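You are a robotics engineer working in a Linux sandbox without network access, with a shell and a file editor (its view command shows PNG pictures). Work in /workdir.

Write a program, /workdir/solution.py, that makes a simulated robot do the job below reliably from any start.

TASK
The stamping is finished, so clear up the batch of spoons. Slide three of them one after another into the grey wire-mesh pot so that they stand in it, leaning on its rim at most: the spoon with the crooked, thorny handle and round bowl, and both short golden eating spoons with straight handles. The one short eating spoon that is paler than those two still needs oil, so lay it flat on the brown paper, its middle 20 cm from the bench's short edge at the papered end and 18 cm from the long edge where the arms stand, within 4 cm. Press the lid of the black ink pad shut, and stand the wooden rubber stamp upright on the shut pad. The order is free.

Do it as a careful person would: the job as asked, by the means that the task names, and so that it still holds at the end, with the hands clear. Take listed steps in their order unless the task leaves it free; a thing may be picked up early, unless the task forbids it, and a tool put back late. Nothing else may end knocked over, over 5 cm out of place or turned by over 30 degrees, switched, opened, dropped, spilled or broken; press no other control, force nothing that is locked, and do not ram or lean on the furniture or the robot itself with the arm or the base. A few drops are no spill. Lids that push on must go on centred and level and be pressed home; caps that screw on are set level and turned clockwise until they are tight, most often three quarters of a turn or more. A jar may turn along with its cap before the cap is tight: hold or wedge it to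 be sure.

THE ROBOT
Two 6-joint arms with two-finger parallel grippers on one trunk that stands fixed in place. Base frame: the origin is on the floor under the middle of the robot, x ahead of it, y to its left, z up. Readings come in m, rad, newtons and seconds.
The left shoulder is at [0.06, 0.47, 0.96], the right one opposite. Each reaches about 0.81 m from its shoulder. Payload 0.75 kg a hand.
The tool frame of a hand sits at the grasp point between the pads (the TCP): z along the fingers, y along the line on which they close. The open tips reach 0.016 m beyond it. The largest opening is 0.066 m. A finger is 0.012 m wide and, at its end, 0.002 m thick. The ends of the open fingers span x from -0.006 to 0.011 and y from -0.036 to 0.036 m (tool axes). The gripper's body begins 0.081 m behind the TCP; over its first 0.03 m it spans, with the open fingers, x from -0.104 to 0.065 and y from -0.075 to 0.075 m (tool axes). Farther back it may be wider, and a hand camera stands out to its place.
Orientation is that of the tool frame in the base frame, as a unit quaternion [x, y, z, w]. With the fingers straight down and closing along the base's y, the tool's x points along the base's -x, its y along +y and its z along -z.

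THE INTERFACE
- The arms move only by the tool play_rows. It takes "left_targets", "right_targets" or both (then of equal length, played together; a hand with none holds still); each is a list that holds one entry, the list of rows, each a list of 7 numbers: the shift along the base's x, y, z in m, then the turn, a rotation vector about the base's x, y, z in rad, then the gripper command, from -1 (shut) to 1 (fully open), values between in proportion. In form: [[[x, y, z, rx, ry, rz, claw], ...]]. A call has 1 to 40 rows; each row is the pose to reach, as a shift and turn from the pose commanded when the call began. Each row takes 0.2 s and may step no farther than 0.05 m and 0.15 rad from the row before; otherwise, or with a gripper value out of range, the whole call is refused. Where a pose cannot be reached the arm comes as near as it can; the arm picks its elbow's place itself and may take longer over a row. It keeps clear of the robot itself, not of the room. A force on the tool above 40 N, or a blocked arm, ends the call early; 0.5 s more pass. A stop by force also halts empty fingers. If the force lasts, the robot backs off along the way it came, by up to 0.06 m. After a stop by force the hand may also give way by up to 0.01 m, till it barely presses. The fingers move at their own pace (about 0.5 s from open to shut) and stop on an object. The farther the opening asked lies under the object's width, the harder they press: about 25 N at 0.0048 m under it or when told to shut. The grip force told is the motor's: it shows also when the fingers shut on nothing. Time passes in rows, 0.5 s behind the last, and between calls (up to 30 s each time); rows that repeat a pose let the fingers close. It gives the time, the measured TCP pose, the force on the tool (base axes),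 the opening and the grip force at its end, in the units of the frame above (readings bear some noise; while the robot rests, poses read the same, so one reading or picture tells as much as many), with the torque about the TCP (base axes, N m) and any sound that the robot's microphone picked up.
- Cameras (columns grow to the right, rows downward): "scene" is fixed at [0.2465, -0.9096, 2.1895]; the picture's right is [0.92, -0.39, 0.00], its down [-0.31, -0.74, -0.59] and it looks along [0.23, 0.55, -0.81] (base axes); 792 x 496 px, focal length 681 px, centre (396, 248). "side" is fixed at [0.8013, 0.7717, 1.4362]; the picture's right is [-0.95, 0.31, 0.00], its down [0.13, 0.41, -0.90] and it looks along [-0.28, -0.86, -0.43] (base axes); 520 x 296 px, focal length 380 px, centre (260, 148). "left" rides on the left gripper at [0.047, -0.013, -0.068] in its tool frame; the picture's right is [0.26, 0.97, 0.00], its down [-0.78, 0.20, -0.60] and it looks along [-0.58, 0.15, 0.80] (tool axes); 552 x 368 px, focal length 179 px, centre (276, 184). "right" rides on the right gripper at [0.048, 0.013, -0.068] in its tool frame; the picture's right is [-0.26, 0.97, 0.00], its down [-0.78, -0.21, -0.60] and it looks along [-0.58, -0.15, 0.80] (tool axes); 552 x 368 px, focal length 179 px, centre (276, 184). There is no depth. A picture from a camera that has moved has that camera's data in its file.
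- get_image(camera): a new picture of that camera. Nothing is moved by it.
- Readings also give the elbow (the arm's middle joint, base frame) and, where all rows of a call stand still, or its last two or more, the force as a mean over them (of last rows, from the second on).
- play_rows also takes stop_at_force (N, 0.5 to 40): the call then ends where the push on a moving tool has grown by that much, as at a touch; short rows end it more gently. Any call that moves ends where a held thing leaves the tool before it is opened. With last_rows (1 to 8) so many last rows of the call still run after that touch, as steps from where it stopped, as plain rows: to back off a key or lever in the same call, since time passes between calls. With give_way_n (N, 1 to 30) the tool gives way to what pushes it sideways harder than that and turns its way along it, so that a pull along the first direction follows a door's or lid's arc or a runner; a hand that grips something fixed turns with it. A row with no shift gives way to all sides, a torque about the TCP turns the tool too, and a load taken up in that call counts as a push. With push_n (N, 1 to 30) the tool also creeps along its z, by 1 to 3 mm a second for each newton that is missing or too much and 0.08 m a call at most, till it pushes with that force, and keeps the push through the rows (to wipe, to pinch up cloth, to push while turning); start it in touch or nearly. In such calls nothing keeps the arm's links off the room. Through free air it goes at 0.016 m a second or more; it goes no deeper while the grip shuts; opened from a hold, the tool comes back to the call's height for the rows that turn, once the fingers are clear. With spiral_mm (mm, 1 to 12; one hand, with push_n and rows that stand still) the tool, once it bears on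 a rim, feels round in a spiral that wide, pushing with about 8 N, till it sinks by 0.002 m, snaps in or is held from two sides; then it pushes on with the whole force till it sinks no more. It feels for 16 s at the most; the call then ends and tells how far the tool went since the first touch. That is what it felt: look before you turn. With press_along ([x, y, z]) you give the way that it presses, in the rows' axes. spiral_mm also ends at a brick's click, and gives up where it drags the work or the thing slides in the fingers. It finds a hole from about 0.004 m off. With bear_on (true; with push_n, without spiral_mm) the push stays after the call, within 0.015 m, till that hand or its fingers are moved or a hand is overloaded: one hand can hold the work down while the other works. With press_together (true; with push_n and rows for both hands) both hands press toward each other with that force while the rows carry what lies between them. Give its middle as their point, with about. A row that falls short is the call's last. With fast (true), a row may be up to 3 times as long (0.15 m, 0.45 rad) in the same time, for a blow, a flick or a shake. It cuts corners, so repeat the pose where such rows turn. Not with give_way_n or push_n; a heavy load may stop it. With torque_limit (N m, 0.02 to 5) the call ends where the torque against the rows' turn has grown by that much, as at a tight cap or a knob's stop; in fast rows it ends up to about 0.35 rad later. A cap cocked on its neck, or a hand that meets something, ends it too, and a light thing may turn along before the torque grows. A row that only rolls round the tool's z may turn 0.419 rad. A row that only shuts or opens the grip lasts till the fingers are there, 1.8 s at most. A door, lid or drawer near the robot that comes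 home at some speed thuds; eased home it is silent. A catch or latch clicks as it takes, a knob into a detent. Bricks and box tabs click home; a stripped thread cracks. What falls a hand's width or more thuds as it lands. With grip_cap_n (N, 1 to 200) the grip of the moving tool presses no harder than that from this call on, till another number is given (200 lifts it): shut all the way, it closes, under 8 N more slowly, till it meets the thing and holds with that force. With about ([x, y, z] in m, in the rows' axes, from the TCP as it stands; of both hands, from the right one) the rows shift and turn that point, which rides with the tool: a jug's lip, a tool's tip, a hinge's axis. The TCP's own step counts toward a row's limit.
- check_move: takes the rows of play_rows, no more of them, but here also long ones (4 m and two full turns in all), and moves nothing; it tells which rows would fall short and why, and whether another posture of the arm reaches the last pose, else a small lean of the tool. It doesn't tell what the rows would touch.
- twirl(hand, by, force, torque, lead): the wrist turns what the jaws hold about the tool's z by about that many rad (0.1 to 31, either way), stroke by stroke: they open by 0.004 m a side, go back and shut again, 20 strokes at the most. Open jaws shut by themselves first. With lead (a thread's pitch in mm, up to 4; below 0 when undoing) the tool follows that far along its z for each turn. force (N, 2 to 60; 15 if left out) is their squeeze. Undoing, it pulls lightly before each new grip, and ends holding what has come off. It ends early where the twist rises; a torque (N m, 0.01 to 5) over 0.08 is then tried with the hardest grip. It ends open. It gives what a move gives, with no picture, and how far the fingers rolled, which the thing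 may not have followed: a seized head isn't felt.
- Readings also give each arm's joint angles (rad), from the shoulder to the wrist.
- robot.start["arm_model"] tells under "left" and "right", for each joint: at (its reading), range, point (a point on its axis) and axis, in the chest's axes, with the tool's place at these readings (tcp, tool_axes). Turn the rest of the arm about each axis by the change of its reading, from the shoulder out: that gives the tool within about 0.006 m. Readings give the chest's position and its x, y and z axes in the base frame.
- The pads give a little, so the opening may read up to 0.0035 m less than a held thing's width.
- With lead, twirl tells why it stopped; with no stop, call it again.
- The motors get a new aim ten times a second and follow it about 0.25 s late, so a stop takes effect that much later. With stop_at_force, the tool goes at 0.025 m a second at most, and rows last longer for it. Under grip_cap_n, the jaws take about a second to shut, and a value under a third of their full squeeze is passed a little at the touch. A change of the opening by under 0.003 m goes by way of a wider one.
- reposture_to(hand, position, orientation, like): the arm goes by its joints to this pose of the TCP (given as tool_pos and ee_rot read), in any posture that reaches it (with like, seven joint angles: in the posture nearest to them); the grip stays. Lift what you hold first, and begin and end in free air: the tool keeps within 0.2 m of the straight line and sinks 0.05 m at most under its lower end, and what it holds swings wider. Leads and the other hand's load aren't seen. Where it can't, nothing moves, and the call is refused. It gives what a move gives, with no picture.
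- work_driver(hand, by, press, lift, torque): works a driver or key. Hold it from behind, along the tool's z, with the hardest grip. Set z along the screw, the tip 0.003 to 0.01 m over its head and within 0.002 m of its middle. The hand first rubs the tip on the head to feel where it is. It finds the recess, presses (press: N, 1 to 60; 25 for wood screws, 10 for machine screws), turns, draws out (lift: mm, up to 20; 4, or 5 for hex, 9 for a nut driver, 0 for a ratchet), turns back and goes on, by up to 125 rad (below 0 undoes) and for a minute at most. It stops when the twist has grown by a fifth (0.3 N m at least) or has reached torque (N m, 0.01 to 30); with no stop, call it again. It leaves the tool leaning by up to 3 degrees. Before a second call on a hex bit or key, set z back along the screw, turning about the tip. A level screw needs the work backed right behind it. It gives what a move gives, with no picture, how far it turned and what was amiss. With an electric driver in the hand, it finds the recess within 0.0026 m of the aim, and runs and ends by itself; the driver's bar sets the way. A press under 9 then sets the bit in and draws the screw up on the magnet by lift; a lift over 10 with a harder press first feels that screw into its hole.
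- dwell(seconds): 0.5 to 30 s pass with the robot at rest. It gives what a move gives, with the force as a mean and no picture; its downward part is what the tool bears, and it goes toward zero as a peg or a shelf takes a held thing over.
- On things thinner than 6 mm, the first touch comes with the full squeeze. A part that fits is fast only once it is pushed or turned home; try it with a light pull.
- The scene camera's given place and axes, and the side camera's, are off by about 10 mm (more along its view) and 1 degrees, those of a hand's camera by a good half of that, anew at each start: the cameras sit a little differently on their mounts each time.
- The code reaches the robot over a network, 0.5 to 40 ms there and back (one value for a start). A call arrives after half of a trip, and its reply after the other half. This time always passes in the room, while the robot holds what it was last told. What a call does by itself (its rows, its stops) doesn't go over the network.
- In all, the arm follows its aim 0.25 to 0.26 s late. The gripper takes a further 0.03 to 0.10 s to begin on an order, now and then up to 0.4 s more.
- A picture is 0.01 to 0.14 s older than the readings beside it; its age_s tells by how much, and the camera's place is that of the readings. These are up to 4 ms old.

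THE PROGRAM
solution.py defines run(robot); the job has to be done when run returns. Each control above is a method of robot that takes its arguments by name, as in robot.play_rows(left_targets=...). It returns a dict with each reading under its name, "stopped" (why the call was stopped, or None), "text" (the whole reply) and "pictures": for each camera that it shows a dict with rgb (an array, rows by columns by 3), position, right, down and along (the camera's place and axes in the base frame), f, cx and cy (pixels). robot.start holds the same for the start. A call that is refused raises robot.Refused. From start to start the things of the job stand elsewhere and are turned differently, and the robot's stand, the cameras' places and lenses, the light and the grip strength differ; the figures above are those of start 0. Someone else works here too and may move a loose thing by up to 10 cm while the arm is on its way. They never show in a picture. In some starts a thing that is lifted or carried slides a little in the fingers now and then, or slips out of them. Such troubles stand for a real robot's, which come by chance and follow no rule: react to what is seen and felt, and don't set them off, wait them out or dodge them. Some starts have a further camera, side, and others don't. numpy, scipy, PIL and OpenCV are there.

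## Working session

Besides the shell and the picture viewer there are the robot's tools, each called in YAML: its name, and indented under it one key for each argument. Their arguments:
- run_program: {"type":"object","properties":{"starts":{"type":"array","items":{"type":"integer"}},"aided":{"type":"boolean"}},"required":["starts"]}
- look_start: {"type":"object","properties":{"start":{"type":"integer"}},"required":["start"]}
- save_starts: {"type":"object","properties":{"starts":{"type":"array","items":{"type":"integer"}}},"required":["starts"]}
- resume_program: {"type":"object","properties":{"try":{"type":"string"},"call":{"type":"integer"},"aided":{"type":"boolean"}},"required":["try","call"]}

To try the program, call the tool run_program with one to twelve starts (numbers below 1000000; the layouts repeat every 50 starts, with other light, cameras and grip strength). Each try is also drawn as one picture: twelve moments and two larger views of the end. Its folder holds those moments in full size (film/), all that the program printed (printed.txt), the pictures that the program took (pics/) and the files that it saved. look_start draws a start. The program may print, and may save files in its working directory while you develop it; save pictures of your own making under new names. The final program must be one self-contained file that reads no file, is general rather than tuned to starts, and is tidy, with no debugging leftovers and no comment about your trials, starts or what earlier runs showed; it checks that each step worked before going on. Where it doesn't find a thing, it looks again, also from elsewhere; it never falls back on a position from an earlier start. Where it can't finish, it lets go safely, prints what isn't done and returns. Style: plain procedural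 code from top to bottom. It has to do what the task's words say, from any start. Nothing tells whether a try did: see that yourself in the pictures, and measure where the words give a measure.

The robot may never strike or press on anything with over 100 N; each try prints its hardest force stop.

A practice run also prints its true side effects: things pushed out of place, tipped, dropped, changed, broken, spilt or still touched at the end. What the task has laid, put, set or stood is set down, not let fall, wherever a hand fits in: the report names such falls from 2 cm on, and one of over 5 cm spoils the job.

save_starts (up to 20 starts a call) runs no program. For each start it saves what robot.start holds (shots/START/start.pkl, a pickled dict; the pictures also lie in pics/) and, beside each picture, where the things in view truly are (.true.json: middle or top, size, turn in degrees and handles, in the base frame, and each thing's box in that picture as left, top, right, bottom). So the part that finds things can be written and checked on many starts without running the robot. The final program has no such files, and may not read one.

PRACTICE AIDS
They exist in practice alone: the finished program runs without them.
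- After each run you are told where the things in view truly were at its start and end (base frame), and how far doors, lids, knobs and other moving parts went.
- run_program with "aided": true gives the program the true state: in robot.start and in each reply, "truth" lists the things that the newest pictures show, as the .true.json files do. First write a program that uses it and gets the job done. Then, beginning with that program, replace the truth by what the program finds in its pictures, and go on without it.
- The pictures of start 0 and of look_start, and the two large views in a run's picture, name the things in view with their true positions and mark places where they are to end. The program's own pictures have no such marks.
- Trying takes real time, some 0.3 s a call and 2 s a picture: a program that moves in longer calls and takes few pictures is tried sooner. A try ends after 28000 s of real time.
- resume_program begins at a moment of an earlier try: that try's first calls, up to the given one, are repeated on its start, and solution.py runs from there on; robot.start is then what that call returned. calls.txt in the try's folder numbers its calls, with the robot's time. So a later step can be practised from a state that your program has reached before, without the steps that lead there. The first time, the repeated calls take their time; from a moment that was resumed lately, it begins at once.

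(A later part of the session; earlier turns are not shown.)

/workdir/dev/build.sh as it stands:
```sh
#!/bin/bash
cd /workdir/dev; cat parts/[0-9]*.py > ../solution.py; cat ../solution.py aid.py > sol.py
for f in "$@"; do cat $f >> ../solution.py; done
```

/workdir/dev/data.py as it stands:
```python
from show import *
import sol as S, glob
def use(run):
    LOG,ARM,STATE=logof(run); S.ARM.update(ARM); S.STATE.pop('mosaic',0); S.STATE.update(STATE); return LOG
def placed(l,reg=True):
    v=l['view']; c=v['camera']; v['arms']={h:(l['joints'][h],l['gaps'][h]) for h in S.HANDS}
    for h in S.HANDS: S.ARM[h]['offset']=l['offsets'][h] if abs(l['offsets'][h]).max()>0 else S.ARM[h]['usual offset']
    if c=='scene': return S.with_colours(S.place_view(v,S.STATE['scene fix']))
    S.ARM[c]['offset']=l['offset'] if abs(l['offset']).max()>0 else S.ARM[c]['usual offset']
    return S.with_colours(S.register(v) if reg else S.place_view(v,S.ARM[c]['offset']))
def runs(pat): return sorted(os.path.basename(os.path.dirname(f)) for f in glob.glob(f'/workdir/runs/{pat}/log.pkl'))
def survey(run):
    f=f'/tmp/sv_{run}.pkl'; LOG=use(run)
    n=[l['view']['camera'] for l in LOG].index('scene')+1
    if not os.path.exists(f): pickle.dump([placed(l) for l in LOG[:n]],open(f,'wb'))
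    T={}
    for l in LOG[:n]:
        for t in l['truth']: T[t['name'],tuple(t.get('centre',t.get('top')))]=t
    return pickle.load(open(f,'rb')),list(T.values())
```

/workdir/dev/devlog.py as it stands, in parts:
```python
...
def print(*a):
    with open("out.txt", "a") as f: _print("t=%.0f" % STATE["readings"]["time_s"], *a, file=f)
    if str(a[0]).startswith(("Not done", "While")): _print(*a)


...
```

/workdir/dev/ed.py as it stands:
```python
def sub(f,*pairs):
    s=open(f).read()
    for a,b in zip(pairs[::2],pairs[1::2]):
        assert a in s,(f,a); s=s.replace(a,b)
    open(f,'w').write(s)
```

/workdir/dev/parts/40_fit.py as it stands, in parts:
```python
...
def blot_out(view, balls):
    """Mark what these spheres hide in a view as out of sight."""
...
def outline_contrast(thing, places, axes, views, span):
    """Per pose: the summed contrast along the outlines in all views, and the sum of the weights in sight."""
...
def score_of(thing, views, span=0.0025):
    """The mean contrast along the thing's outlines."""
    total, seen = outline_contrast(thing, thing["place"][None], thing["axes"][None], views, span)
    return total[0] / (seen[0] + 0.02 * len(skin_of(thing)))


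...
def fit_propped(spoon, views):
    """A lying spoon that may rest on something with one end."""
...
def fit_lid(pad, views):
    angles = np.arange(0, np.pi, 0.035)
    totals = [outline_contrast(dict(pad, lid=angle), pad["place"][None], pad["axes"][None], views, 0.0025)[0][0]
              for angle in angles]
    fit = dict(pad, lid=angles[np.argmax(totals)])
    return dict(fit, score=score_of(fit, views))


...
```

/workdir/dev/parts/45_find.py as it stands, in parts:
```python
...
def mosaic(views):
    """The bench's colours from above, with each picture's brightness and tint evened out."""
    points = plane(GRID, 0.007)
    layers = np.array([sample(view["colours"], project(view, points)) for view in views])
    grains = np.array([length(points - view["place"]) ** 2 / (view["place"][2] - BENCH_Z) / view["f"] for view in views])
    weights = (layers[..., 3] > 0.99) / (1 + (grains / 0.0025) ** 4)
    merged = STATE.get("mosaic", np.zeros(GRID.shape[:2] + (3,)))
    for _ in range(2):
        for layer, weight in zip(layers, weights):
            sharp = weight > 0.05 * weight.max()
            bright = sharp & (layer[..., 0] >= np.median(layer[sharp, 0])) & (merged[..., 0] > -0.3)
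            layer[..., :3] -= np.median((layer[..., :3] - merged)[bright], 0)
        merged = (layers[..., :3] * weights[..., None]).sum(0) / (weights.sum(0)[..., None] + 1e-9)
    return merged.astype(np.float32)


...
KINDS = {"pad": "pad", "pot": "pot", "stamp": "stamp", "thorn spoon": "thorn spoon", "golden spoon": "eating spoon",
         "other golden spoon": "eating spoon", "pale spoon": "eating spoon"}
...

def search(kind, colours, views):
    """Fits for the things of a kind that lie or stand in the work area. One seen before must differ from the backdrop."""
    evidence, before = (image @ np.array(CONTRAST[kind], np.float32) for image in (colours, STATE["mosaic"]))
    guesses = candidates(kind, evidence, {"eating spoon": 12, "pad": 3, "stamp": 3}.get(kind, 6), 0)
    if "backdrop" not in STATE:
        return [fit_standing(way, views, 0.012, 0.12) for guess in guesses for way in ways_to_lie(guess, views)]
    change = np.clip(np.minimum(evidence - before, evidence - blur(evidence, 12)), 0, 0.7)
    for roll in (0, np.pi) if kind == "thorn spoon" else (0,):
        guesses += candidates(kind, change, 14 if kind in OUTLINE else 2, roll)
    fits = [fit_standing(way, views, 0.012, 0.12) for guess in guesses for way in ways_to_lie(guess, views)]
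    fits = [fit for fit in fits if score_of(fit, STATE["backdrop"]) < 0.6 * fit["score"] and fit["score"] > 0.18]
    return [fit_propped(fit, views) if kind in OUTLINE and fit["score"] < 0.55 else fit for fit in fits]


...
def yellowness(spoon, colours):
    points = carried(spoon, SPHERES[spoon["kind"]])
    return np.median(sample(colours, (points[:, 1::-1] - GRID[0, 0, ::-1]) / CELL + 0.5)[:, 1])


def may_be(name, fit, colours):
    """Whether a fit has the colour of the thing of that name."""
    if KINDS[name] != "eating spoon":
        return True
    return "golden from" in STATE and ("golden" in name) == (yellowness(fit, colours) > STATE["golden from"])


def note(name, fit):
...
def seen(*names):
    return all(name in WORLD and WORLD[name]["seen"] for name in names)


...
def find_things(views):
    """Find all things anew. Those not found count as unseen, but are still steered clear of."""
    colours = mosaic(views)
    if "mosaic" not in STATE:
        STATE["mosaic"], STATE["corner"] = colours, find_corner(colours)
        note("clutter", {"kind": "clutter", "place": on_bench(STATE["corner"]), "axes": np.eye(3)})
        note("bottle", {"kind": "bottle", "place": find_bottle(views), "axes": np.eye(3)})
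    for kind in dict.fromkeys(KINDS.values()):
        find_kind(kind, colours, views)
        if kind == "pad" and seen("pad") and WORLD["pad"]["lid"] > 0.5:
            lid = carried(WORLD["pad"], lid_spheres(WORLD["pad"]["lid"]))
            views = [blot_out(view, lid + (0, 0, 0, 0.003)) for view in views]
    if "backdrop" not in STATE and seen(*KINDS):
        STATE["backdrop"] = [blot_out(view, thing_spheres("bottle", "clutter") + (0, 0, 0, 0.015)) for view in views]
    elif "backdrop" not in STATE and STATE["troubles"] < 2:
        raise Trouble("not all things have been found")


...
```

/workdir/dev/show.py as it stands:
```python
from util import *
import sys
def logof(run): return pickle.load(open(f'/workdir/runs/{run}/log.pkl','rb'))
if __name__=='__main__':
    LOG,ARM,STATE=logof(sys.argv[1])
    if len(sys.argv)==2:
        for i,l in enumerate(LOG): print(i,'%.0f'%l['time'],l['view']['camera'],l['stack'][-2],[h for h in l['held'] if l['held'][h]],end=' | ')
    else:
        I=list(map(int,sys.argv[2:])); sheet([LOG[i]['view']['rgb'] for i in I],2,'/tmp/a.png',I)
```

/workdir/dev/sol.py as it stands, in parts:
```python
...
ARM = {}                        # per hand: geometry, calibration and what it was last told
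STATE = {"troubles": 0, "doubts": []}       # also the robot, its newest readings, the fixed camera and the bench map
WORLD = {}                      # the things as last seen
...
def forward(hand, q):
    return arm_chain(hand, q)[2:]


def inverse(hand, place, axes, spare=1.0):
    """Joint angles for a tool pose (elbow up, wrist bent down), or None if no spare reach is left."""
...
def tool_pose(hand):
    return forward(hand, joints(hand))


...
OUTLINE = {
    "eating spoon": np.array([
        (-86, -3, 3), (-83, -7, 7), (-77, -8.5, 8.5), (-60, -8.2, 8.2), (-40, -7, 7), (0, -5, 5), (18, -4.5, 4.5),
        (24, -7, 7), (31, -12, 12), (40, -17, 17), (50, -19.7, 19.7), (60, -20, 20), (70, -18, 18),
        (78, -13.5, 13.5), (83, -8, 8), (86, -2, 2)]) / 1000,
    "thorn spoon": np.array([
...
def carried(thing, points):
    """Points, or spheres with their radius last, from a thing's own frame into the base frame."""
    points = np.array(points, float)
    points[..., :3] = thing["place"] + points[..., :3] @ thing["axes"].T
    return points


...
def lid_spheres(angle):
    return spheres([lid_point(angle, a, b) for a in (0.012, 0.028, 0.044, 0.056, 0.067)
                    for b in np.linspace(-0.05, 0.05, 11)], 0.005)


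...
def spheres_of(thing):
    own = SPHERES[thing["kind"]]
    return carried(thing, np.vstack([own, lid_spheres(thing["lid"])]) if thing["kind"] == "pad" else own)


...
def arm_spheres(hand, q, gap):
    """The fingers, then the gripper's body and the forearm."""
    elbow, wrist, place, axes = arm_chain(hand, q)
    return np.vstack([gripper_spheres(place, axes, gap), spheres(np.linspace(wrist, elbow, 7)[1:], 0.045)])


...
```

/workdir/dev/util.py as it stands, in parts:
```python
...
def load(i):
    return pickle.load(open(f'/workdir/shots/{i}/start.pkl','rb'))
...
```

```bash
cd /workdir/dev; cat > /tmp/e.py <<'E'
from ed import sub
sub('parts/40_fit.py','''    angles = np.arange(0, np.pi, 0.035)
    totals = [outline_contrast(dict(pad, lid=angle), pad["place"][None], pad["axes"][None], views, 0.0025)[0][0]
              for angle in angles]
    fit = dict(pad, lid=angles[np.argmax(totals)])
    return dict(fit, score=score_of(fit, views))
''','''    """The pad with its lid at the angle that fits best; outlines that the pictures lack count against an angle."""
    def worth(fit):
        total, in_sight = outline_contrast(fit, pad["place"][None], pad["axes"][None], views, 0.0025)
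        return total[0] - 0.3 * in_sight[0]

    fit = max((dict(pad, lid=angle) for angle in np.arange(0, np.pi, 0.035)), key=worth)
    return dict(fit, score=score_of(fit, views))
''')
sub('parts/45_find.py','''            sharp = weight > 0.05 * weight.max()
            bright = sharp & (layer[..., 0] >= np.median(layer[sharp, 0])) & (merged[..., 0] > -0.3)
            layer[..., :3] -= np.median((layer[..., :3] - merged)[bright], 0)
''','''            sharp = weight >= 0.05 * weight.max()
            bright = sharp & (layer[..., 0] >= np.median(layer[sharp, 0])) & (merged[..., 0] > -0.3)
            if bright.any():
                layer[..., :3] -= np.median((layer[..., :3] - merged)[bright], 0)
            else:
                weight[:] = 0
''','''    fits = [fit for fit in fits if score_of(fit, STATE["backdrop"]) < 0.6 * fit["score"] and fit["score"] > 0.18]
    return [fit_propped(fit, views) if kind in OUTLINE and fit["score"] < 0.55 else fit for fit in fits]
''','''    fits = [fit_propped(fit, views) if kind in OUTLINE and fit["score"] < 0.55 else fit for fit in filter(is_new, fits)]
    return list(filter(is_new, fits))
''','''def search(kind, colours, views):''','''def is_new(fit):
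    return fit["score"] > 0.18 and score_of(fit, STATE["backdrop"]) < 0.6 * fit["score"]


def search(kind, colours, views):''','''def may_be(name, fit, colours):
    """Whether a fit has the colour of the thing of that name."""
    if KINDS[name] != "eating spoon":
        return True
    return "golden from" in STATE and ("golden" in name) == (yellowness(fit, colours) > STATE["golden from"])
''','''def may_be(name, fit, colours):
    """Whether a fit has the colour of the thing of that name, or is a clear one that can be no other."""
    others = ["pale spoon"] if "golden" in name else ["golden spoon", "other golden spoon"]
    if KINDS[name] != "eating spoon" or (seen(*others) and fit["score"] > 0.6):
        return True
    return "golden from" in STATE and ("golden" in name) == (yellowness(fit, colours) > STATE["golden from"])
''','''            views = [blot_out(view, lid + (0, 0, 0, 0.003)) for view in views]
''','''            views = [blot_out(view, lid + (0, 0, 0, 0.003)) for view in views]
            colours = mosaic(views)
''')
E
python3 - < /tmp/e.py; ./build.sh; cat t_find.py
```

```text
from data import *
import time,sys
for run in runs(sys.argv[1]):
    V,T=survey(run); W=S.world_from_truth(T); t0=time.time(); S.WORLD.clear()
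    for k in ('mosaic','corner','golden from','backdrop'): S.STATE.pop(k,0)
    S.STATE['troubles']=0
    for h in S.HANDS: S.ARM[h]['held']=None
    try: S.find_things(V)
    except S.Trouble as e: print(e)
    out=[]
    for k,f in S.WORLD.items():
        c=[w for n,w in W.items() if n.replace('other ','')==k.replace('other ','')]
        if c:
            w=min(c,key=lambda w:S.length(w['place']-f['place']))
            out.append('%s %.2f[%.0f %.0f %.0f]'%(k[:4],f.get('score',0),*(f['place']-w['place'])[:2]*1000,np.degrees(S.turn_between(w['axes'],f['axes'])[2])))
    print(run,*out,'lid %.2f %.0fs'%(S.WORLD['pad']['lid'],time.time()-t0),flush=True)
```

```bash
cd /workdir/dev; cat >> devlog.py <<'E'
_lower = lower
def lower(hand, place, axes):
    r = _lower(hand, place, axes)
    if not r: print("  landed early", np.round(1000 * (tool_pose(hand)[0] - place)))
    return r
E
python3 - <<'E'
s=open('t_find.py').read()
s=s.replace("'lid %.2f","'yel',np.round([S.yellowness(S.WORLD[k],C) for k in ('golden spoon','other golden spoon','pale spoon') if k in S.WORLD],2),'lid %.2f").replace("    out=[]\n","    out=[]; lid=S.carried(S.WORLD['pad'],S.lid_spheres(S.WORLD['pad']['lid'])); C=S.mosaic([S.blot_out(v,lid+(0,0,0,.003)) for v in V])\n")
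open('t_find.py','w').write(s)
E
./build.sh devlog.py; python3 t_find.py '02[457]*' 2>&1 | cut -c1-230
```

```text
024_start16 bott 0.00[-2 -4 0] pad 0.44[-1 -2 -0] pot 0.42[-3 -2 -5] stam 0.65[-1 -1 178] thor 0.63[-2 1 1] gold 0.80[-1 -1 0] othe 0.65[-1 -1 0] pale 0.75[-1 -1 0] yel [0.14 0.14 0.05] lid 1.79 14s
024_start17 bott 0.00[-2 -2 0] pad 0.49[2 4 -0] pot 0.40[5 4 1] stam 0.68[3 3 180] thor 0.59[6 6 1] gold 0.77[9 2 1] othe 0.66[3 4 1] pale 0.71[10 2 1] yel [0.13 0.14 0.04] lid 1.75 15s
024_start19 bott 0.00[-5 2 0] pad 0.53[-3 3 0] pot 0.43[-2 2 -5] stam 0.60[-3 2 -177] thor 0.56[-2 4 1] gold 0.76[-1 2 0] othe 0.61[-3 3 1] pale 0.70[-0 2 1] yel [0.14 0.14 0.04] lid 1.75 14s
025_start19 bott 0.00[-5 2 0] pad 0.52[-4 3 -0] pot 0.43[-2 3 -2] stam 0.60[-4 2 -179] thor 0.56[-1 4 1] gold 0.76[-0 2 1] othe 0.61[-4 4 1] pale 0.70[0 2 1] yel [0.15 0.14 0.04] lid 1.75 14s
025_start22 bott 0.00[1 6 0] pad 0.55[-0 1 -0] pot 0.38[1 1 -4] stam 0.66[1 1 -2] thor 0.63[1 4 1] gold 0.81[2 2 0] othe 0.63[2 3 0] pale 0.77[2 2 0] yel [0.13 0.13 0.04] lid 1.68 15s
027_start25 bott 0.00[-6 4 0] pad 0.62[-4 5 0] pot 0.38[-2 3 -6] stam 0.70[-4 3 3] thor 0.66[4 4 1] gold 0.82[1 2 1] othe 0.75[-1 4 1] pale 0.79[2 2 1] yel [0.13 0.14 0.04] lid 1.65 13s
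027_start26 bott 0.00[-9 0 0] pad 0.57[-6 4 0] pot 0.38[-5 3 -3] stam 0.63[-6 3 1] thor 0.60[-3 5 1] gold 0.79[-2 2 1] othe 0.68[-4 3 0] pale 0.72[-2 2 1] yel [0.12 0.13 0.04] lid 1.75 13s
027_start27 bott 0.00[1 -8 0] pad 0.51[-2 -5 -0] pot 0.39[-3 -4 -6] stam 0.69[-2 -3 -180] thor 0.64[-4 -4 0] gold 0.82[-4 -4 0] othe 0.69[-1 -4 0] pale 0.78[-4 -5 -0] yel [0.14 0.15 0.05] lid 1.75 15s
027_start31 bott 0.00[-2 6 0] pad 0.57[-2 7 1] pot 0.39[-1 4 -3] stam 0.72[-3 5 1] thor 0.64[1 8 1] gold 0.82[2 3 1] othe 0.77[-2 6 1] pale 0.75[1 3 0] yel [0.15 0.15 0.05] lid 1.75 16s
```

run_program:
  starts: [30,32,33,34]
  aided: true

```text
start 30: the program ran to its end; ended at 556 s after 305 calls; force stops 0; side effects: none; picture: runs/030_start30/film.png
truly, at the start (base frame, m): round thorn spoon middle [0.581, -0.17, 0.889], turned 162.0 degrees; brush pot top [0.377, -0.125, 0.884], turned 5.0 degrees; finished eating spoon middle [0.509, 0.066, 0.886], turned -87.0 degrees; finished eating spoon middle [0.49, -0.26, 0.886], turned 0.0 degrees; sanded eating spoon middle [0.49, -0.32, 0.886], turned 0.0 degrees; papered oiling area top [0.73, -0.12, 0.88], turned 90.0 degrees; ink pad lid middle [0.408, 0.201, 0.924], turned to 100.5 degrees (shut 0.0, open 180.0); rubber stamp middle [0.37, 0.278, 0.919], turned -48.0 degrees; ink pad middle [0.388, 0.156, 0.887], turned -24.0 degrees; brush pot middle [0.377, -0.125, 0.929], turned 5.0 degrees; oil pump middle [0.475, 0.4, 1.074], slid to -0.0 (shut 0.0, open 0.013)
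truly, at the end (base frame, m): round thorn spoon middle [0.393, -0.14, 0.975], turned -37.0 degrees; brush pot top [0.384, -0.104, 0.884], turned 12.0 degrees; finished eating spoon middle [0.4, -0.095, 0.962], turned -27.0 degrees; finished eating spoon middle [0.395, -0.113, 0.958], turned -27.0 degrees; sanded eating spoon middle [0.486, -0.167, 0.886], turned -74.0 degrees; papered oiling area top [0.73, -0.12, 0.88], turned 90.0 degrees; ink pad lid middle [0.39, 0.154, 0.895], turned to -0.0 degrees (shut 0.0, open 180.0); rubber stamp middle [0.39, 0.155, 0.936], turned -76.0 degrees; ink pad middle [0.389, 0.153, 0.887], turned -24.0 degrees; oil pump middle [0.475, 0.4, 1.074], slid to -0.0 (shut 0.0, open 0.013); warming plate plug middle [0.365, 0.66, 0.975], turned 90.0 degrees; warming plate cord middle [0.401, 0.612, 0.894]; brush pot middle [0.384, -0.104, 0.929], turned 12.0 degrees; oil warming pan middle [0.605, 0.625, 1.02], turned 90.0 degrees
truly, parts that move: ink pad lid turns from 0 (shut) to 180 (open) degrees: 100.5 at the start, -0 to 100.5 on the way, -0 at the end; oil pump slides from 0 (shut) to 13 (open) mm: -0 at the start, -0 to -0 on the way, -0 at the end

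start 32: the program ran to its end; ended at 864 s after 444 calls; force stops 1, the hardest at 63 N; side effects: eating was dropped, not set down; picture: runs/030_start32/film.png
truly, at the start (base frame, m): round thorn spoon middle [0.631, -0.17, 0.889], turned 162.0 degrees; brush pot top [0.446, -0.135, 0.884], turned -72.0 degrees; finished eating spoon middle [0.475, 0.013, 0.886], turned -25.0 degrees; finished eating spoon middle [0.54, -0.26, 0.886], turned 0.0 degrees; sanded eating spoon middle [0.54, -0.32, 0.886], turned 0.0 degrees; papered oiling area top [0.78, -0.12, 0.88], turned 90.0 degrees; ink pad lid middle [0.499, 0.184, 0.923], turned to 101.1 degrees (shut 0.0, open 180.0); rubber stamp middle [0.369, 0.287, 0.919], turned -99.0 degrees; ink pad middle [0.491, 0.135, 0.887], turned -9.0 degrees; oil pump middle [0.525, 0.4, 1.074], slid to -0.0 (shut 0.0, open 0.013); brush pot middle [0.446, -0.135, 0.929], turned -72.0 degrees
truly, at the end (base frame, m): round thorn spoon middle [0.459, -0.165, 0.967], turned -69.0 degrees; brush pot top [0.449, -0.134, 0.884], turned -71.0 degrees; finished eating spoon middle [0.409, 0.283, 0.885], turned -55.0 degrees; finished eating spoon middle [0.463, -0.126, 0.959], turned 4.0 degrees; sanded eating spoon middle [0.536, -0.172, 0.887], turned -65.0 degrees; papered oiling area top [0.78, -0.12, 0.88], turned 90.0 degrees; ink pad lid middle [0.493, 0.136, 0.895], turned to -0.0 degrees (shut 0.0, open 180.0); rubber stamp middle [0.494, 0.139, 0.937], turned -131.0 degrees; ink pad middle [0.493, 0.135, 0.887], turned -8.0 degrees; oil pump middle [0.525, 0.4, 1.074], slid to -0.0 (shut 0.0, open 0.013); warming plate plug middle [0.415, 0.66, 0.975], turned 90.0 degrees; brush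 pot middle [0.449, -0.134, 0.929], turned -71.0 degrees; warming plate cord middle [0.451, 0.612, 0.894]
truly, parts that move: ink pad lid turns from 0 (shut) to 180 (open) degrees: 101.1 at the start, -0 to 101.1 on the way, -0 at the end; oil pump slides from 0 (shut) to 13 (open) mm: -0 at the start, -0 to -0 on the way, -0 at the end
Not done, or not seen to be done: the other golden spoon stands in the pot

start 33: the program ran to its end; ended at 482 s after 278 calls; force stops 0; side effects: none; picture: runs/030_start33/film.png
truly, at the start (base frame, m): round thorn spoon middle [0.581, -0.17, 0.889], turned 162.0 degrees; brush pot top [0.403, -0.06, 0.884], turned 113.0 degrees; finished eating spoon middle [0.517, 0.094, 0.886], turned -40.0 degrees; finished eating spoon middle [0.49, -0.259, 0.886], turned 0.0 degrees; sanded eating spoon middle [0.49, -0.319, 0.886], turned 0.0 degrees; papered oiling area top [0.73, -0.12, 0.88], turned 90.0 degrees; ink pad lid middle [0.484, 0.233, 0.924], turned to 100.5 degrees (shut 0.0, open 180.0); rubber stamp middle [0.359, 0.249, 0.919], turned 63.0 degrees; ink pad middle [0.522, 0.264, 0.887], turned 129.0 degrees; oil pump middle [0.474, 0.4, 1.074], slid to -0.0 (shut 0.0, open 0.013); brush pot middle [0.403, -0.06, 0.929], turned 113.0 degrees; oil jar lid middle [0.675, 0.335, 0.885], turned 90.0 degrees; oil jar middle [0.687, 0.075, 0.912], turned 52.0 degrees; wax tin lid middle [0.69, 0.43, 0.884], turned 90.0 degrees; warming plate cord middle [0.4, 0.612, 0.894]
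truly, at the end (base frame, m): round thorn spoon middle [0.425, -0.089, 0.975], turned -18.0 degrees; brush pot top [0.404, -0.059, 0.884], turned 113.0 degrees; finished eating spoon middle [0.418, -0.061, 0.958], turned -8.0 degrees; finished eating spoon middle [0.419, -0.041, 0.965], turned 28.0 degrees; sanded eating spoon middle [0.468, -0.158, 0.886], turned -111.0 degrees; papered oiling area top [0.73, -0.12, 0.88], turned 90.0 degrees; ink pad lid middle [0.523, 0.264, 0.895], turned to -0.0 degrees (shut 0.0, open 180.0); rubber stamp middle [0.524, 0.263, 0.936], turned 94.0 degrees; ink pad middle [0.523, 0.264, 0.887], turned 129.0 degrees; oil pump middle [0.474, 0.4, 1.074], slid to -0.0 (shut 0.0, open 0.013); warming plate plug middle [0.365, 0.66, 0.975], turned 90.0 degrees; warming plate cord middle [0.4, 0.612, 0.894]; brush pot middle [0.404, -0.059, 0.929], turned 113.0 degrees; oil warming pan middle [0.605, 0.625, 1.02], turned 90.0 degrees
truly, parts that move: ink pad lid turns from 0 (shut) to 180 (open) degrees: 100.5 at the start, -0 to 100.5 on the way, -0 at the end; oil pump slides from 0 (shut) to 13 (open) mm: -0 at the start, -0 to -0 on the way, -0 at the end

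start 34: the program ran to its end; ended at 405 s after 229 calls; force stops 0; side effects: none; picture: runs/030_start34/film.png
truly, at the start (base frame, m): round thorn spoon middle [0.581, -0.12, 0.889], turned 162.0 degrees; brush pot top [0.374, -0.038, 0.884], turned -177.0 degrees; finished eating spoon middle [0.521, 0.107, 0.886], turned 14.0 degrees; finished eating spoon middle [0.49, -0.21, 0.886], turned 0.0 degrees; sanded eating spoon middle [0.49, -0.27, 0.886], turned 0.0 degrees; papered oiling area top [0.73, -0.07, 0.88], turned 90.0 degrees; ink pad lid middle [0.396, 0.155, 0.924], turned to 100.5 degrees (shut 0.0, open 180.0); rubber stamp middle [0.38, 0.343, 0.919], turned 103.0 degrees; ink pad middle [0.348, 0.166, 0.887], turned -104.0 degrees; brush pot middle [0.374, -0.038, 0.929], turned -177.0 degrees; oil pump middle [0.475, 0.45, 1.074], slid to -0.0 (shut 0.0, open 0.013); oil jar middle [0.687, 0.125, 0.912], turned 52.0 degrees
truly, at the end (base frame, m): round thorn spoon middle [0.387, -0.054, 0.988], turned -9.0 degrees; brush pot top [0.375, -0.039, 0.884], turned -177.0 degrees; finished eating spoon middle [0.389, -0.054, 0.963], turned 10.0 degrees; finished eating spoon middle [0.39, -0.031, 0.959], turned 1.0 degrees; sanded eating spoon middle [0.473, -0.108, 0.886], turned -106.0 degrees; papered oiling area top [0.73, -0.07, 0.88], turned 90.0 degrees; ink pad lid middle [0.348, 0.165, 0.895], turned to -0.0 degrees (shut 0.0, open 180.0); rubber stamp middle [0.345, 0.163, 0.936], turned 59.0 degrees; ink pad middle [0.348, 0.165, 0.887], turned -104.0 degrees; oil pump middle [0.475, 0.45, 1.074], slid to -0.0 (shut 0.0, open 0.013); warming plate plug middle [0.365, 0.71, 0.975], turned 90.0 degrees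; warming plate cord middle [0.401, 0.662, 0.894]; brush pot middle [0.375, -0.039, 0.929], turned -177.0 degrees
truly, parts that move: ink pad lid turns from 0 (shut) to 180 (open) degrees: 100.5 at the start, -0 to 100.5 on the way, -0 at the end; oil pump slides from 0 (shut) to 13 (open) mm: -0 at the start, -0 to -0 on the way, -0 at the end
```

```bash
cd /workdir/runs; cut -c1-250 030_start32/out.txt; for r in 30 33 34; do echo == $r; grep -E "Looking|landed|moved [0-9]+ mm None|miss" 030_start$r/out.txt | cut -c1-200; done
```

```text
t=51 FOUND bottle [7. 5.] pad 0.49[5 -1 0] pot 0.37[0 -3 0] stam 0.64[6 -1 0] thor 0.59[3 -4 0] gold 0.77[3 -5 0] othe 0.69[6 -3 0] pale 0.75[3 -6 0] lid 1.7500000000000002
t=51 PLAN pad left  room 15 [-0.   -1.63  0.3   0.14]
t=86   fit pad 0.52[6 -1 0]
t=86     moved 1 mm 1.7500000000000002
t=88   fit pad 0.61[5 -1 0]
t=88     moved 1 mm 1.7500000000000002
t=98   fit pad 0.44[4 -4 0]
t=98     moved 5 mm 0.0
t=104 PLAN other golden spoon left  room 3 [-0.29 -0.47 -0.1 ]
t=104 PLAN other golden spoon left aside room 24 [ 0.8  -0.37 -0.04 -0.02  0.  ]
t=112   fit othe 0.79[4 -3 0]
t=113   fit othe 0.76[5 -2 0]
t=117 Looking again: the other golden spoon is not in the left hand
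t=168   many [('eati', 0.75, [0.48, 0.01])]
t=168 FOUND bottle [7. 5.] pad 0.47[5 -4 0] pot 0.40[-1 -1 0] stam 0.68[6 0 0] thor 0.59[3 -4 0] gold 0.76[3 -5 0] othe 0.75[5 -3 0] pale 0.76[3 -5 0] lid 0.0
t=168 PLAN other golden spoon left  room 5 [-0.49 -0.47 -0.1 ]
t=189   fit othe 0.71[6 -2 0]
t=190   fit othe 0.71[7 -2 0]
t=195 Looking again: a move of the left arm ended early: stopped in row 3 (left hand): the held thing left the tool; the commanded pose is now the measured one
t=244   many [('eati', 0.73, [0.48, -0.01])]
t=244 FOUND bottle [7. 5.] pad 0.45[4 -3 0] pot 0.40[1 -5 0] stam 0.67[7 0 0] thor 0.61[3 -4 0] gold 0.79[3 -5 0] othe 0.73[5 -4 0] pale 0.76[3 -6 0] lid 0.0
t=244 PLAN other golden spoon left  room 3 [-0.87 -0.5  -0.1 ]
t=270   fit othe 0.70[7 -2 0]
t=272   fit othe 0.69[8 -3 0]
t=287   held othe 0.58[3 -4 0 t83/84] [0.58 0.58] moved 4 mm 10 deg gap 21
t=287   fit pot 0.43[2 -4 0]
t=298   held othe 0.55[4 -0 0 t80/82] [0.55 0.55] moved 3 mm 5 deg gap 21
t=298   fit pot 0.43[2 -4 0]
t=302 Looking again: no way was found to set the other golden spoon down
t=315 Looking again: a move of the left arm ended early: stopped in row 6 (left hand): the held thing left the tool; the commanded pose is now the measured one
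t=365   many [('eati', 0.64, [0.42, 0.35])]
t=365 FOUND bottle [7. 5.] pad 0.47[4 -3 0] pot 0.39[2 -4 -0] stam 0.70[7 -0 0] thor 0.59[3 -4 0] gold 0.77[3 -5 0] othe 0.64[6 1 0] pale 0.74[3 -5 0] lid 0.0
t=365 PLAN golden spoon right  room 16 [-0.56  0.01  0.02]
t=389   fit gold 0.81[3 -5 0]
t=390   fit gold 0.79[4 -5 0]
t=409   held gold 0.69[6 -3 -1 t78/78] [0.69 0.69] moved 4 mm 2 deg gap 21
t=409   fit pot 0.49[4 -1 -0]
t=415   fit pot 0.50[4 -2 -0] stays
t=432   fit pot 0.32[1 -5 -0]
t=432     inpot gold 0.60[4 -5 1 t56/55]
t=432   fit gold 0.60[4 -5 1 t56/55]
t=432 PLAN thorn spoon right  room 13 [ 0.54  0.24 -0.3 ]
t=440   fit thor 0.72[5 -5 0]
t=442   fit thor 0.70[3 -5 0]
t=479   held thor 0.75[3 -6 -1 t79/78] [0.71 0.75] moved 10 mm 21 deg gap 5
t=479   fit pot 0.35[3 -2 -0]
t=497   held thor 0.68[4 -4 -1 t82/82] [0.7  0.68] moved 3 mm 12 deg gap 5
t=497   fit pot 0.43[4 -4 -0]
t=504   fit pot 0.44[3 -4 -0] stays
t=517   fit pot 0.27[1 -4 -0]
t=517     inpot thor 0.69[3 -6 3 t97/92]
t=517   fit thor 0.69[3 -6 3 t97/92]
t=517     inpot gold 0.69[4 -6 0 t55/57]
t=517 PLAN pale spoon right  room -10 [ 0.36 -0.04 -0.05]
t=517 PLAN pale spoon right aside room 31 [-0.77 -0.01 -0.    0.    0.02]
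t=529   fit pale 0.78[3 -8 0]
t=530   fit pale 0.76[5 -9 0]
t=545   fit pale 0.77[3 -9 0]
t=545 PLAN pale spoon right  room 8 [-0.56  0.43 -0.04]
t=550   fit pale 0.80[2 -9 0]
t=551   fit pale 0.77[3 -9 0]
t=570   fit pale 0.80[2 -7 -1 t0/5]
t=570 PLAN stamp left  room 35 [ 0.23  0.27 -3.14]
t=592   fit stam 0.38[6 -7 0]
t=593   fit stam 0.33[7 -3 0]
t=606   held stam 0.44[6 -5 1 t3/1] [0.52 0.44] moved 5 mm 5 deg gap 29
t=606   fit pad 0.40[7 -5 0]
t=610   fit pad 0.41[5 -3 0] stays
t=620   fit stam 0.51[6 -5 -1]
t=620 PLAN other golden spoon left  room 8 [-0.53 -0.48  0.1 ]
t=630   fit othe 0.65[9 -1 0]
t=631   fit othe 0.63[7 -1 0]
t=636 Looking again: a move of the left arm ended early: stopped in row 3 (left hand): the held thing left the tool; the commanded pose is now the measured one
t=684     inpot thor 0.69[2 -4 2 t99/92]
t=684     inpot gold 0.67[2 -5 2 t56/58]
t=684   many [('eati', 0.71, [0.43, 0.35])]
t=684 FOUND bottle [7. 5.] pad 0.40[4 -4 0] pot 0.32[-2 -4 -0] stam 0.67[6 -3 -1] thor 0.69[2 -4 2 t99/92] gold 0.67[2 -5 2 t56/58] othe 0.71[8 0 0] pale 0.61[2 -7 -1 t0/3] lid 0.0
t=684 PLAN other golden spoon left  room 6 [-0.33 -0.5   0.1 ]
t=710   fit othe 0.61[11 -0 0]
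t=711   fit othe 0.62[9 2 0]
t=713 Looking again: a move of the left arm ended early: stopped in row 2 (left hand): the force on the tool passed its limit at 63 N (the readings are from after the stop); the commanded pose is now the measured one
t=762     inpot thor 0.68[3 -4 3 t97/92]
t=762     inpot gold 0.67[2 -5 3 t56/58]
t=762 FOUND bottle [7. 5.] pad 0.40[4 -5 0] pot 0.30[-1 -2 -0] stam 0.66[6 -4 -1] thor 0.68[3 -4 3 t97/92] gold 0.67[2 -5 3 t56/58] othe 0.67[7 1 0] pale 0.57[2 -7 -1 t0/3] lid 0.0
t=762 PLAN other golden spoon left  room 6 [-0.59 -0.49  0.1 ]
t=774   fit othe 0.63[9 1 0]
t=776   fit othe 0.61[8 1 0]
t=788 Looking again: a move of the left arm ended early: stopped in row 8 (left hand): the held thing left the tool; the commanded pose is now the measured one
t=837     inpot thor 0.72[2 -6 5 t93/92]
t=837     inpot gold 0.66[2 -5 2 t56/58]
t=837   many [('eati', 0.58, [0.46, 0.3])]
t=837 FOUND bottle [7. 5.] pad 0.41[4 -3 0] pot 0.25[-0 -5 -0] stam 0.70[6 -2 -1] thor 0.72[2 -6 5 t93/92] gold 0.66[2 -5 2 t56/58] othe 0.58[7 0 1 t0/178] pale 0.60[2 -7 -1 t0/3] lid 0.0
t=837 PLAN other golden spoon left  room 13 [-0.79  0.1   0.03]
t=858   fit othe 0.69[6 1 1 t0/178]
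t=860   fit othe 0.11[79 38 1 t0/178]
t=860 Looking again: the other golden spoon is not seen where it should be
t=864 Not done, or not seen to be done: the other golden spoon stands in the pot
== 30
t=270 Looking again: the thorn spoon did not go down into the pot
t=493 Looking again: what is left to do is out of sight or out of reach
== 33
t=150 Looking again: a move of the left arm ended early: stopped in row 9 (left hand): the held thing left the tool; the commanded pose is now the measured one
== 34
```

View /workdir/runs/030_start32/film.png

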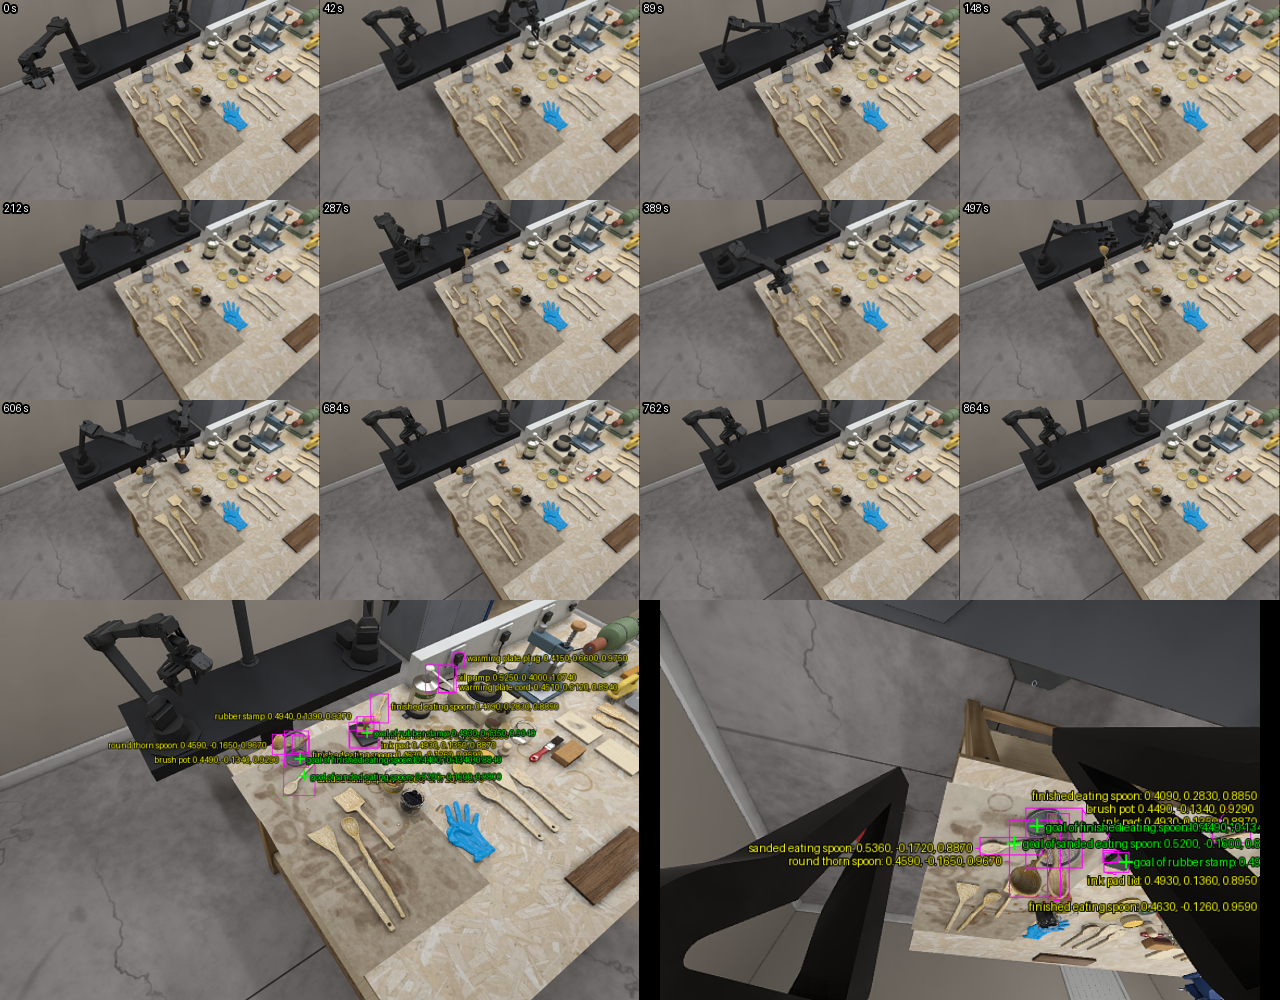

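```bash
cd /workdir/dev; cat > /tmp/e.py <<'E'
import pickle,numpy as np
np.set_printoptions(linewidth=200,suppress=True)
M=pickle.load(open('/workdir/runs/030_start32/moves.pkl','rb'))
for t,h,miss,sag,st,gap,tr in M:
    if h=='left' and (110<t<121 or 188<t<199 or 269<t<281 or 298<t<320 or 629<t<640 or 708<t<718 or 774<t<792): print(t,(1000*miss).round(),(1000*sag[:3]).round(),st[:2],round(gap*1000,1),[(x['centre'],x['yaw'],x['tilt']) for x in tr or [] if x['name'].startswith('finished') and x['centre'][1]>-0.12][:1])
E
python3 /tmp/e.py; python3 show.py 030_start32 | tr '|' '\n' | grep -E "pick_up" | tr '\n' '|'
```

```text
112.2 [-1. -2.  4.] [-0.  1. -7.] ['begin_next', 'pick_up'] 42.0 [([0.475, 0.013, 0.886], -25.0, 0)]
113.4 [-2. -0. -4.] [ 1.  1. -3.] ['begin_next', 'pick_up'] 42.0 [([0.475, 0.013, 0.886], -25.0, 0)]
114.2 [ 1.  1. -1.] [-0. -0. -2.] ['lower', 'lower'] 42.0 [([0.475, 0.013, 0.886], -25.0, 0)]
115.1 [0. 0. 4.] [-1. -1. -6.] ['lower', 'lower'] 42.0 [([0.475, 0.013, 0.886], -25.0, 0)]
116.2 [-0.  0.  0.] [-0. -1. -6.] ['lower', 'lower'] 42.0 [([0.475, 0.013, 0.886], -25.0, 0)]
118.7 [ 0. -1. -2.] [-1.  0. -5.] ['run', 'work'] 0.0 [([0.472, 0.008, 0.886], -23.0, 0)]
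188.7 [-2. -1.  4.] [ 1.  1. -9.] ['begin_next', 'pick_up'] 42.1 [([0.472, 0.008, 0.886], -23.0, 0)]
189.9 [-1. -1. -3.] [ 2.  1. -6.] ['begin_next', 'pick_up'] 42.1 [([0.472, 0.008, 0.886], -23.0, 0)]
190.7 [ 2.  1. -0.] [ 0.  0. -6.] ['lower', 'lower'] 42.1 [([0.472, 0.008, 0.886], -23.0, 0)]
191.6 [ 0.  0. -2.] [ 0. -0. -4.] ['lower', 'lower'] 42.1 [([0.472, 0.008, 0.886], -23.0, 0)]
192.6 [-0. -1.  1.] [ 0.  0. -5.] ['lower', 'lower'] 42.1 [([0.472, 0.008, 0.886], -23.0, 0)]
196.1 [ 2. -1.  6.] [-1.  1. -6.] ['run', 'work'] 0.1 [([0.473, -0.004, 0.886], -25.0, 0)]
270.5 [-2.  1.  4.] [ -2.  -0. -16.] ['begin_next', 'pick_up'] 42.1 [([0.473, -0.004, 0.886], -25.0, 0)]
271.7 [-1. -2. -4.] [ -1.   2. -12.] ['begin_next', 'pick_up'] 42.1 [([0.473, -0.004, 0.886], -25.0, 0)]
272.5 [0. 1. 0.] [ -1.   1. -12.] ['lower', 'lower'] 42.1 [([0.473, -0.004, 0.886], -25.0, 0)]
273.4 [ 1. -0.  0.] [ -2.   1. -13.] ['lower', 'lower'] 42.1 [([0.473, -0.004, 0.886], -25.0, 0)]
274.4 [-1. -1. -2.] [ -2.   2. -11.] ['lower', 'lower'] 42.1 [([0.473, -0.004, 0.886], -25.0, 0)]
276.8 [-0. -1. -3.] [-2.  3. -8.] ['begin_next', 'pick_up'] 21.4 [([0.473, -0.004, 0.931], -27.0, 1)]
630.2 [-1.  4. -6.] [-1.  1.  0.] ['begin_next', 'pick_up'] 41.6 [([0.412, 0.346, 0.886], -29.0, 0)]
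631.2 [ 1. -1.  4.] [-2.  2. -4.] ['begin_next', 'pick_up'] 41.6 [([0.412, 0.346, 0.886], -29.0, 0)]
632.2 [ 1. -1. -1.] [-2.  3. -3.] ['lower', 'lower'] 41.6 [([0.412, 0.346, 0.886], -29.0, 0)]
633.1 [-1. -0.  0.] [-2.  3. -3.] ['lower', 'lower'] 41.6 [([0.412, 0.346, 0.886], -29.0, 0)]
634.0 [ 0.  2. -1.] [-2.  1. -3.] ['lower', 'lower'] 41.6 [([0.412, 0.346, 0.886], -29.0, 0)]
637.6 [ 2. -1.  3.] [-2.  1. -3.] ['run', 'work'] 0.0 [([0.418, 0.354, 0.886], -29.0, 0)]
709.9 [-4.  2. -0.] [ 1. -2.  1.] ['begin_next', 'pick_up'] 42.0 [([0.418, 0.354, 0.886], -29.0, 0)]
711.1 [-1. -3.  1.] [1. 1. 1.] ['begin_next', 'pick_up'] 40.9 [([0.418, 0.354, 0.886], -29.0, 0)]
712.0 [ 2. -4.  8.] [-1.  5. -7.] ['lower', 'lower'] 41.4 [([0.418, 0.354, 0.886], -29.0, 0)]
714.3 [ 6.  1. 10.] [ -6.  -1. -10.] ['run', 'work'] 42.0 [([0.418, 0.354, 0.886], -29.0, 0)]
717.2 [-2.  1.  0.] [ -4.  -2. -10.] ['rest', 'move_to'] 65.7 [([0.418, 0.354, 0.886], -29.0, 0)]
774.1 [-1.  1. -2.] [-4. -1. -3.] ['begin_next', 'pick_up'] 41.8 [([0.418, 0.354, 0.886], -29.0, 0)]
775.5 [-0. -1.  0.] [-3. -0. -3.] ['begin_next', 'pick_up'] 41.8 [([0.418, 0.354, 0.886], -29.0, 0)]
776.3 [ 1. -2.  7.] [ -4.   2. -10.] ['lower', 'lower'] 41.1 [([0.418, 0.354, 0.886], -29.0, 0)]
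777.2 [-2. -1. -4.] [-2.  3. -5.] ['lower', 'lower'] 41.2 [([0.418, 0.354, 0.886], -29.0, 0)]
777.9 [-1.  0.  1.] [-1.  3. -6.] ['lower', 'lower'] 40.8 [([0.418, 0.354, 0.886], -29.0, 0)]
780.3 [5. 3. 1.] [-6. -1. -8.] ['begin_next', 'pick_up'] 21.4 [([0.425, 0.361, 0.934], -31.0, 13)]
791.5 [-2.  2. 11.] [  3.  -3. -10.] ['rest', 'move_to'] 65.9 [([0.457, 0.301, 0.885], -57.0, 178)]
 19 112 left pick_up [] | 20 113 left pick_up [] | 31 189 left pick_up [] | 32 190 left pick_up [] | 43 270 left pick_up [] | 44 272 left pick_up [] | 61 389 right pick_up [] | 62 390 right pick_up [] | 71 440 right pick_up [] | 72 442 right pick_up [] | 84 529 right pick_up [] | 85 530 right pick_up [] | 88 550 right pick_up [] | 89 551 right pick_up [] | 92 592 left pick_up [] | 93 593 left pick_up [] | 101 630 left pick_up [] | 102 631 left pick_up [] | 113 710 left pick_up [] | 114 711 left pick_up [] | 125 774 left pick_up [] | 126 776 left pick_up [] | 137 858 left pick_up [] | 138 860 left pick_up [] |
```

```bash
cd /workdir/dev; cat > /tmp/e.py <<'E'
from data import *
from scipy.spatial.distance import cdist
np.set_printoptions(linewidth=220,suppress=True,precision=3)
LOG=use('030_start32')
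for i in (102,114,126):
    l=LOG[i]; S.WORLD.clear(); S.WORLD.update(l['world']); h='left'; S.ARM[h]['held']=None
    q=l['joints'][h]+l['offset']; p,a=S.forward(h,q); print(i,q,p,a[:,2],a[:,0])
    for dz in (0,-0.012,-0.037):
        qq=S.inverse(h,p+dz*S.UP,a,0); B=S.arm_spheres(h,qq,0.042)
        for n,t in S.WORLD.items():
            if 'golden' in n: continue
            O=S.spheres_of(t); D=cdist(B[:,:3],O[:,:3])-B[:,3:]-O[:,3]; k=np.unravel_index(D.argmin(),D.shape)
            if D.min()<0.03: print('  ',dz,n,round(D.min()*1000),k,B[k[0]],O[k[1]])
print([t for t in LOG[114]['truth'] if 'pump' in t['name'] or 'cord' in t['name']])
E
python3 - < /tmp/e.py; python3 show.py 030_start32 114 113 32 20
```

```text
102 [ 0.347 -0.052  2.119 -0.003  0.586 -0.209] [0.438 0.334 0.943] [ 0.442 -0.158 -0.883] [-0.741  0.492 -0.458]
   0 bottle 10 (np.int64(24), np.int64(4)) [0.43  0.397 1.023 0.023] [0.508 0.4   1.    0.049]
   -0.012 bottle 7 (np.int64(24), np.int64(4)) [0.43  0.397 1.011 0.023] [0.508 0.4   1.    0.049]
   -0.037 bottle 7 (np.int64(24), np.int64(3)) [0.43  0.397 0.986 0.023] [0.508 0.4   0.975 0.049]
114 [ 0.306 -0.042  2.128  0.082  0.547 -0.349] [0.444 0.34  0.94 ] [ 0.452 -0.188 -0.872] [-0.712  0.514 -0.479]
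   0 bottle 2 (np.int64(24), np.int64(4)) [0.437 0.404 1.019 0.023] [0.508 0.4   1.    0.049]
   -0.012 bottle 0 (np.int64(24), np.int64(4)) [0.437 0.404 1.007 0.023] [0.508 0.4   1.    0.049]
   -0.037 bottle 0 (np.int64(24), np.int64(3)) [0.437 0.404 0.982 0.023] [0.508 0.4   0.975 0.049]
126 [ 0.299 -0.048  2.136  0.085  0.548 -0.357] [0.442 0.343 0.94 ] [ 0.451 -0.185 -0.873] [-0.713  0.513 -0.477]
   0 bottle 3 (np.int64(24), np.int64(4)) [0.435 0.407 1.019 0.023] [0.508 0.4   1.    0.049]
   -0.012 bottle 1 (np.int64(24), np.int64(4)) [0.435 0.407 1.007 0.023] [0.508 0.4   1.    0.049]
   -0.037 bottle 1 (np.int64(24), np.int64(3)) [0.435 0.407 0.982 0.023] [0.508 0.4   0.975 0.049]
[{'name': 'oil pump', 'centre': [0.525, 0.4, 1.074], 'handles': [[0.5, 0.4, 1.086]], 'moves': 'slides', 'axis': [0.0, 0.0, -1.0], 'now': -0.0, 'shut_open': [0.0, 0.013]}, {'name': 'warming plate cord', 'centre': [0.451, 0.612, 0.894], 'corners': [[0.423, 0.657, 0.932], [0.438, 0.567, 0.883], [0.515, 0.581, 0.897], [0.433, 0.664, 0.899]], 'top_z': 0.945}]
```

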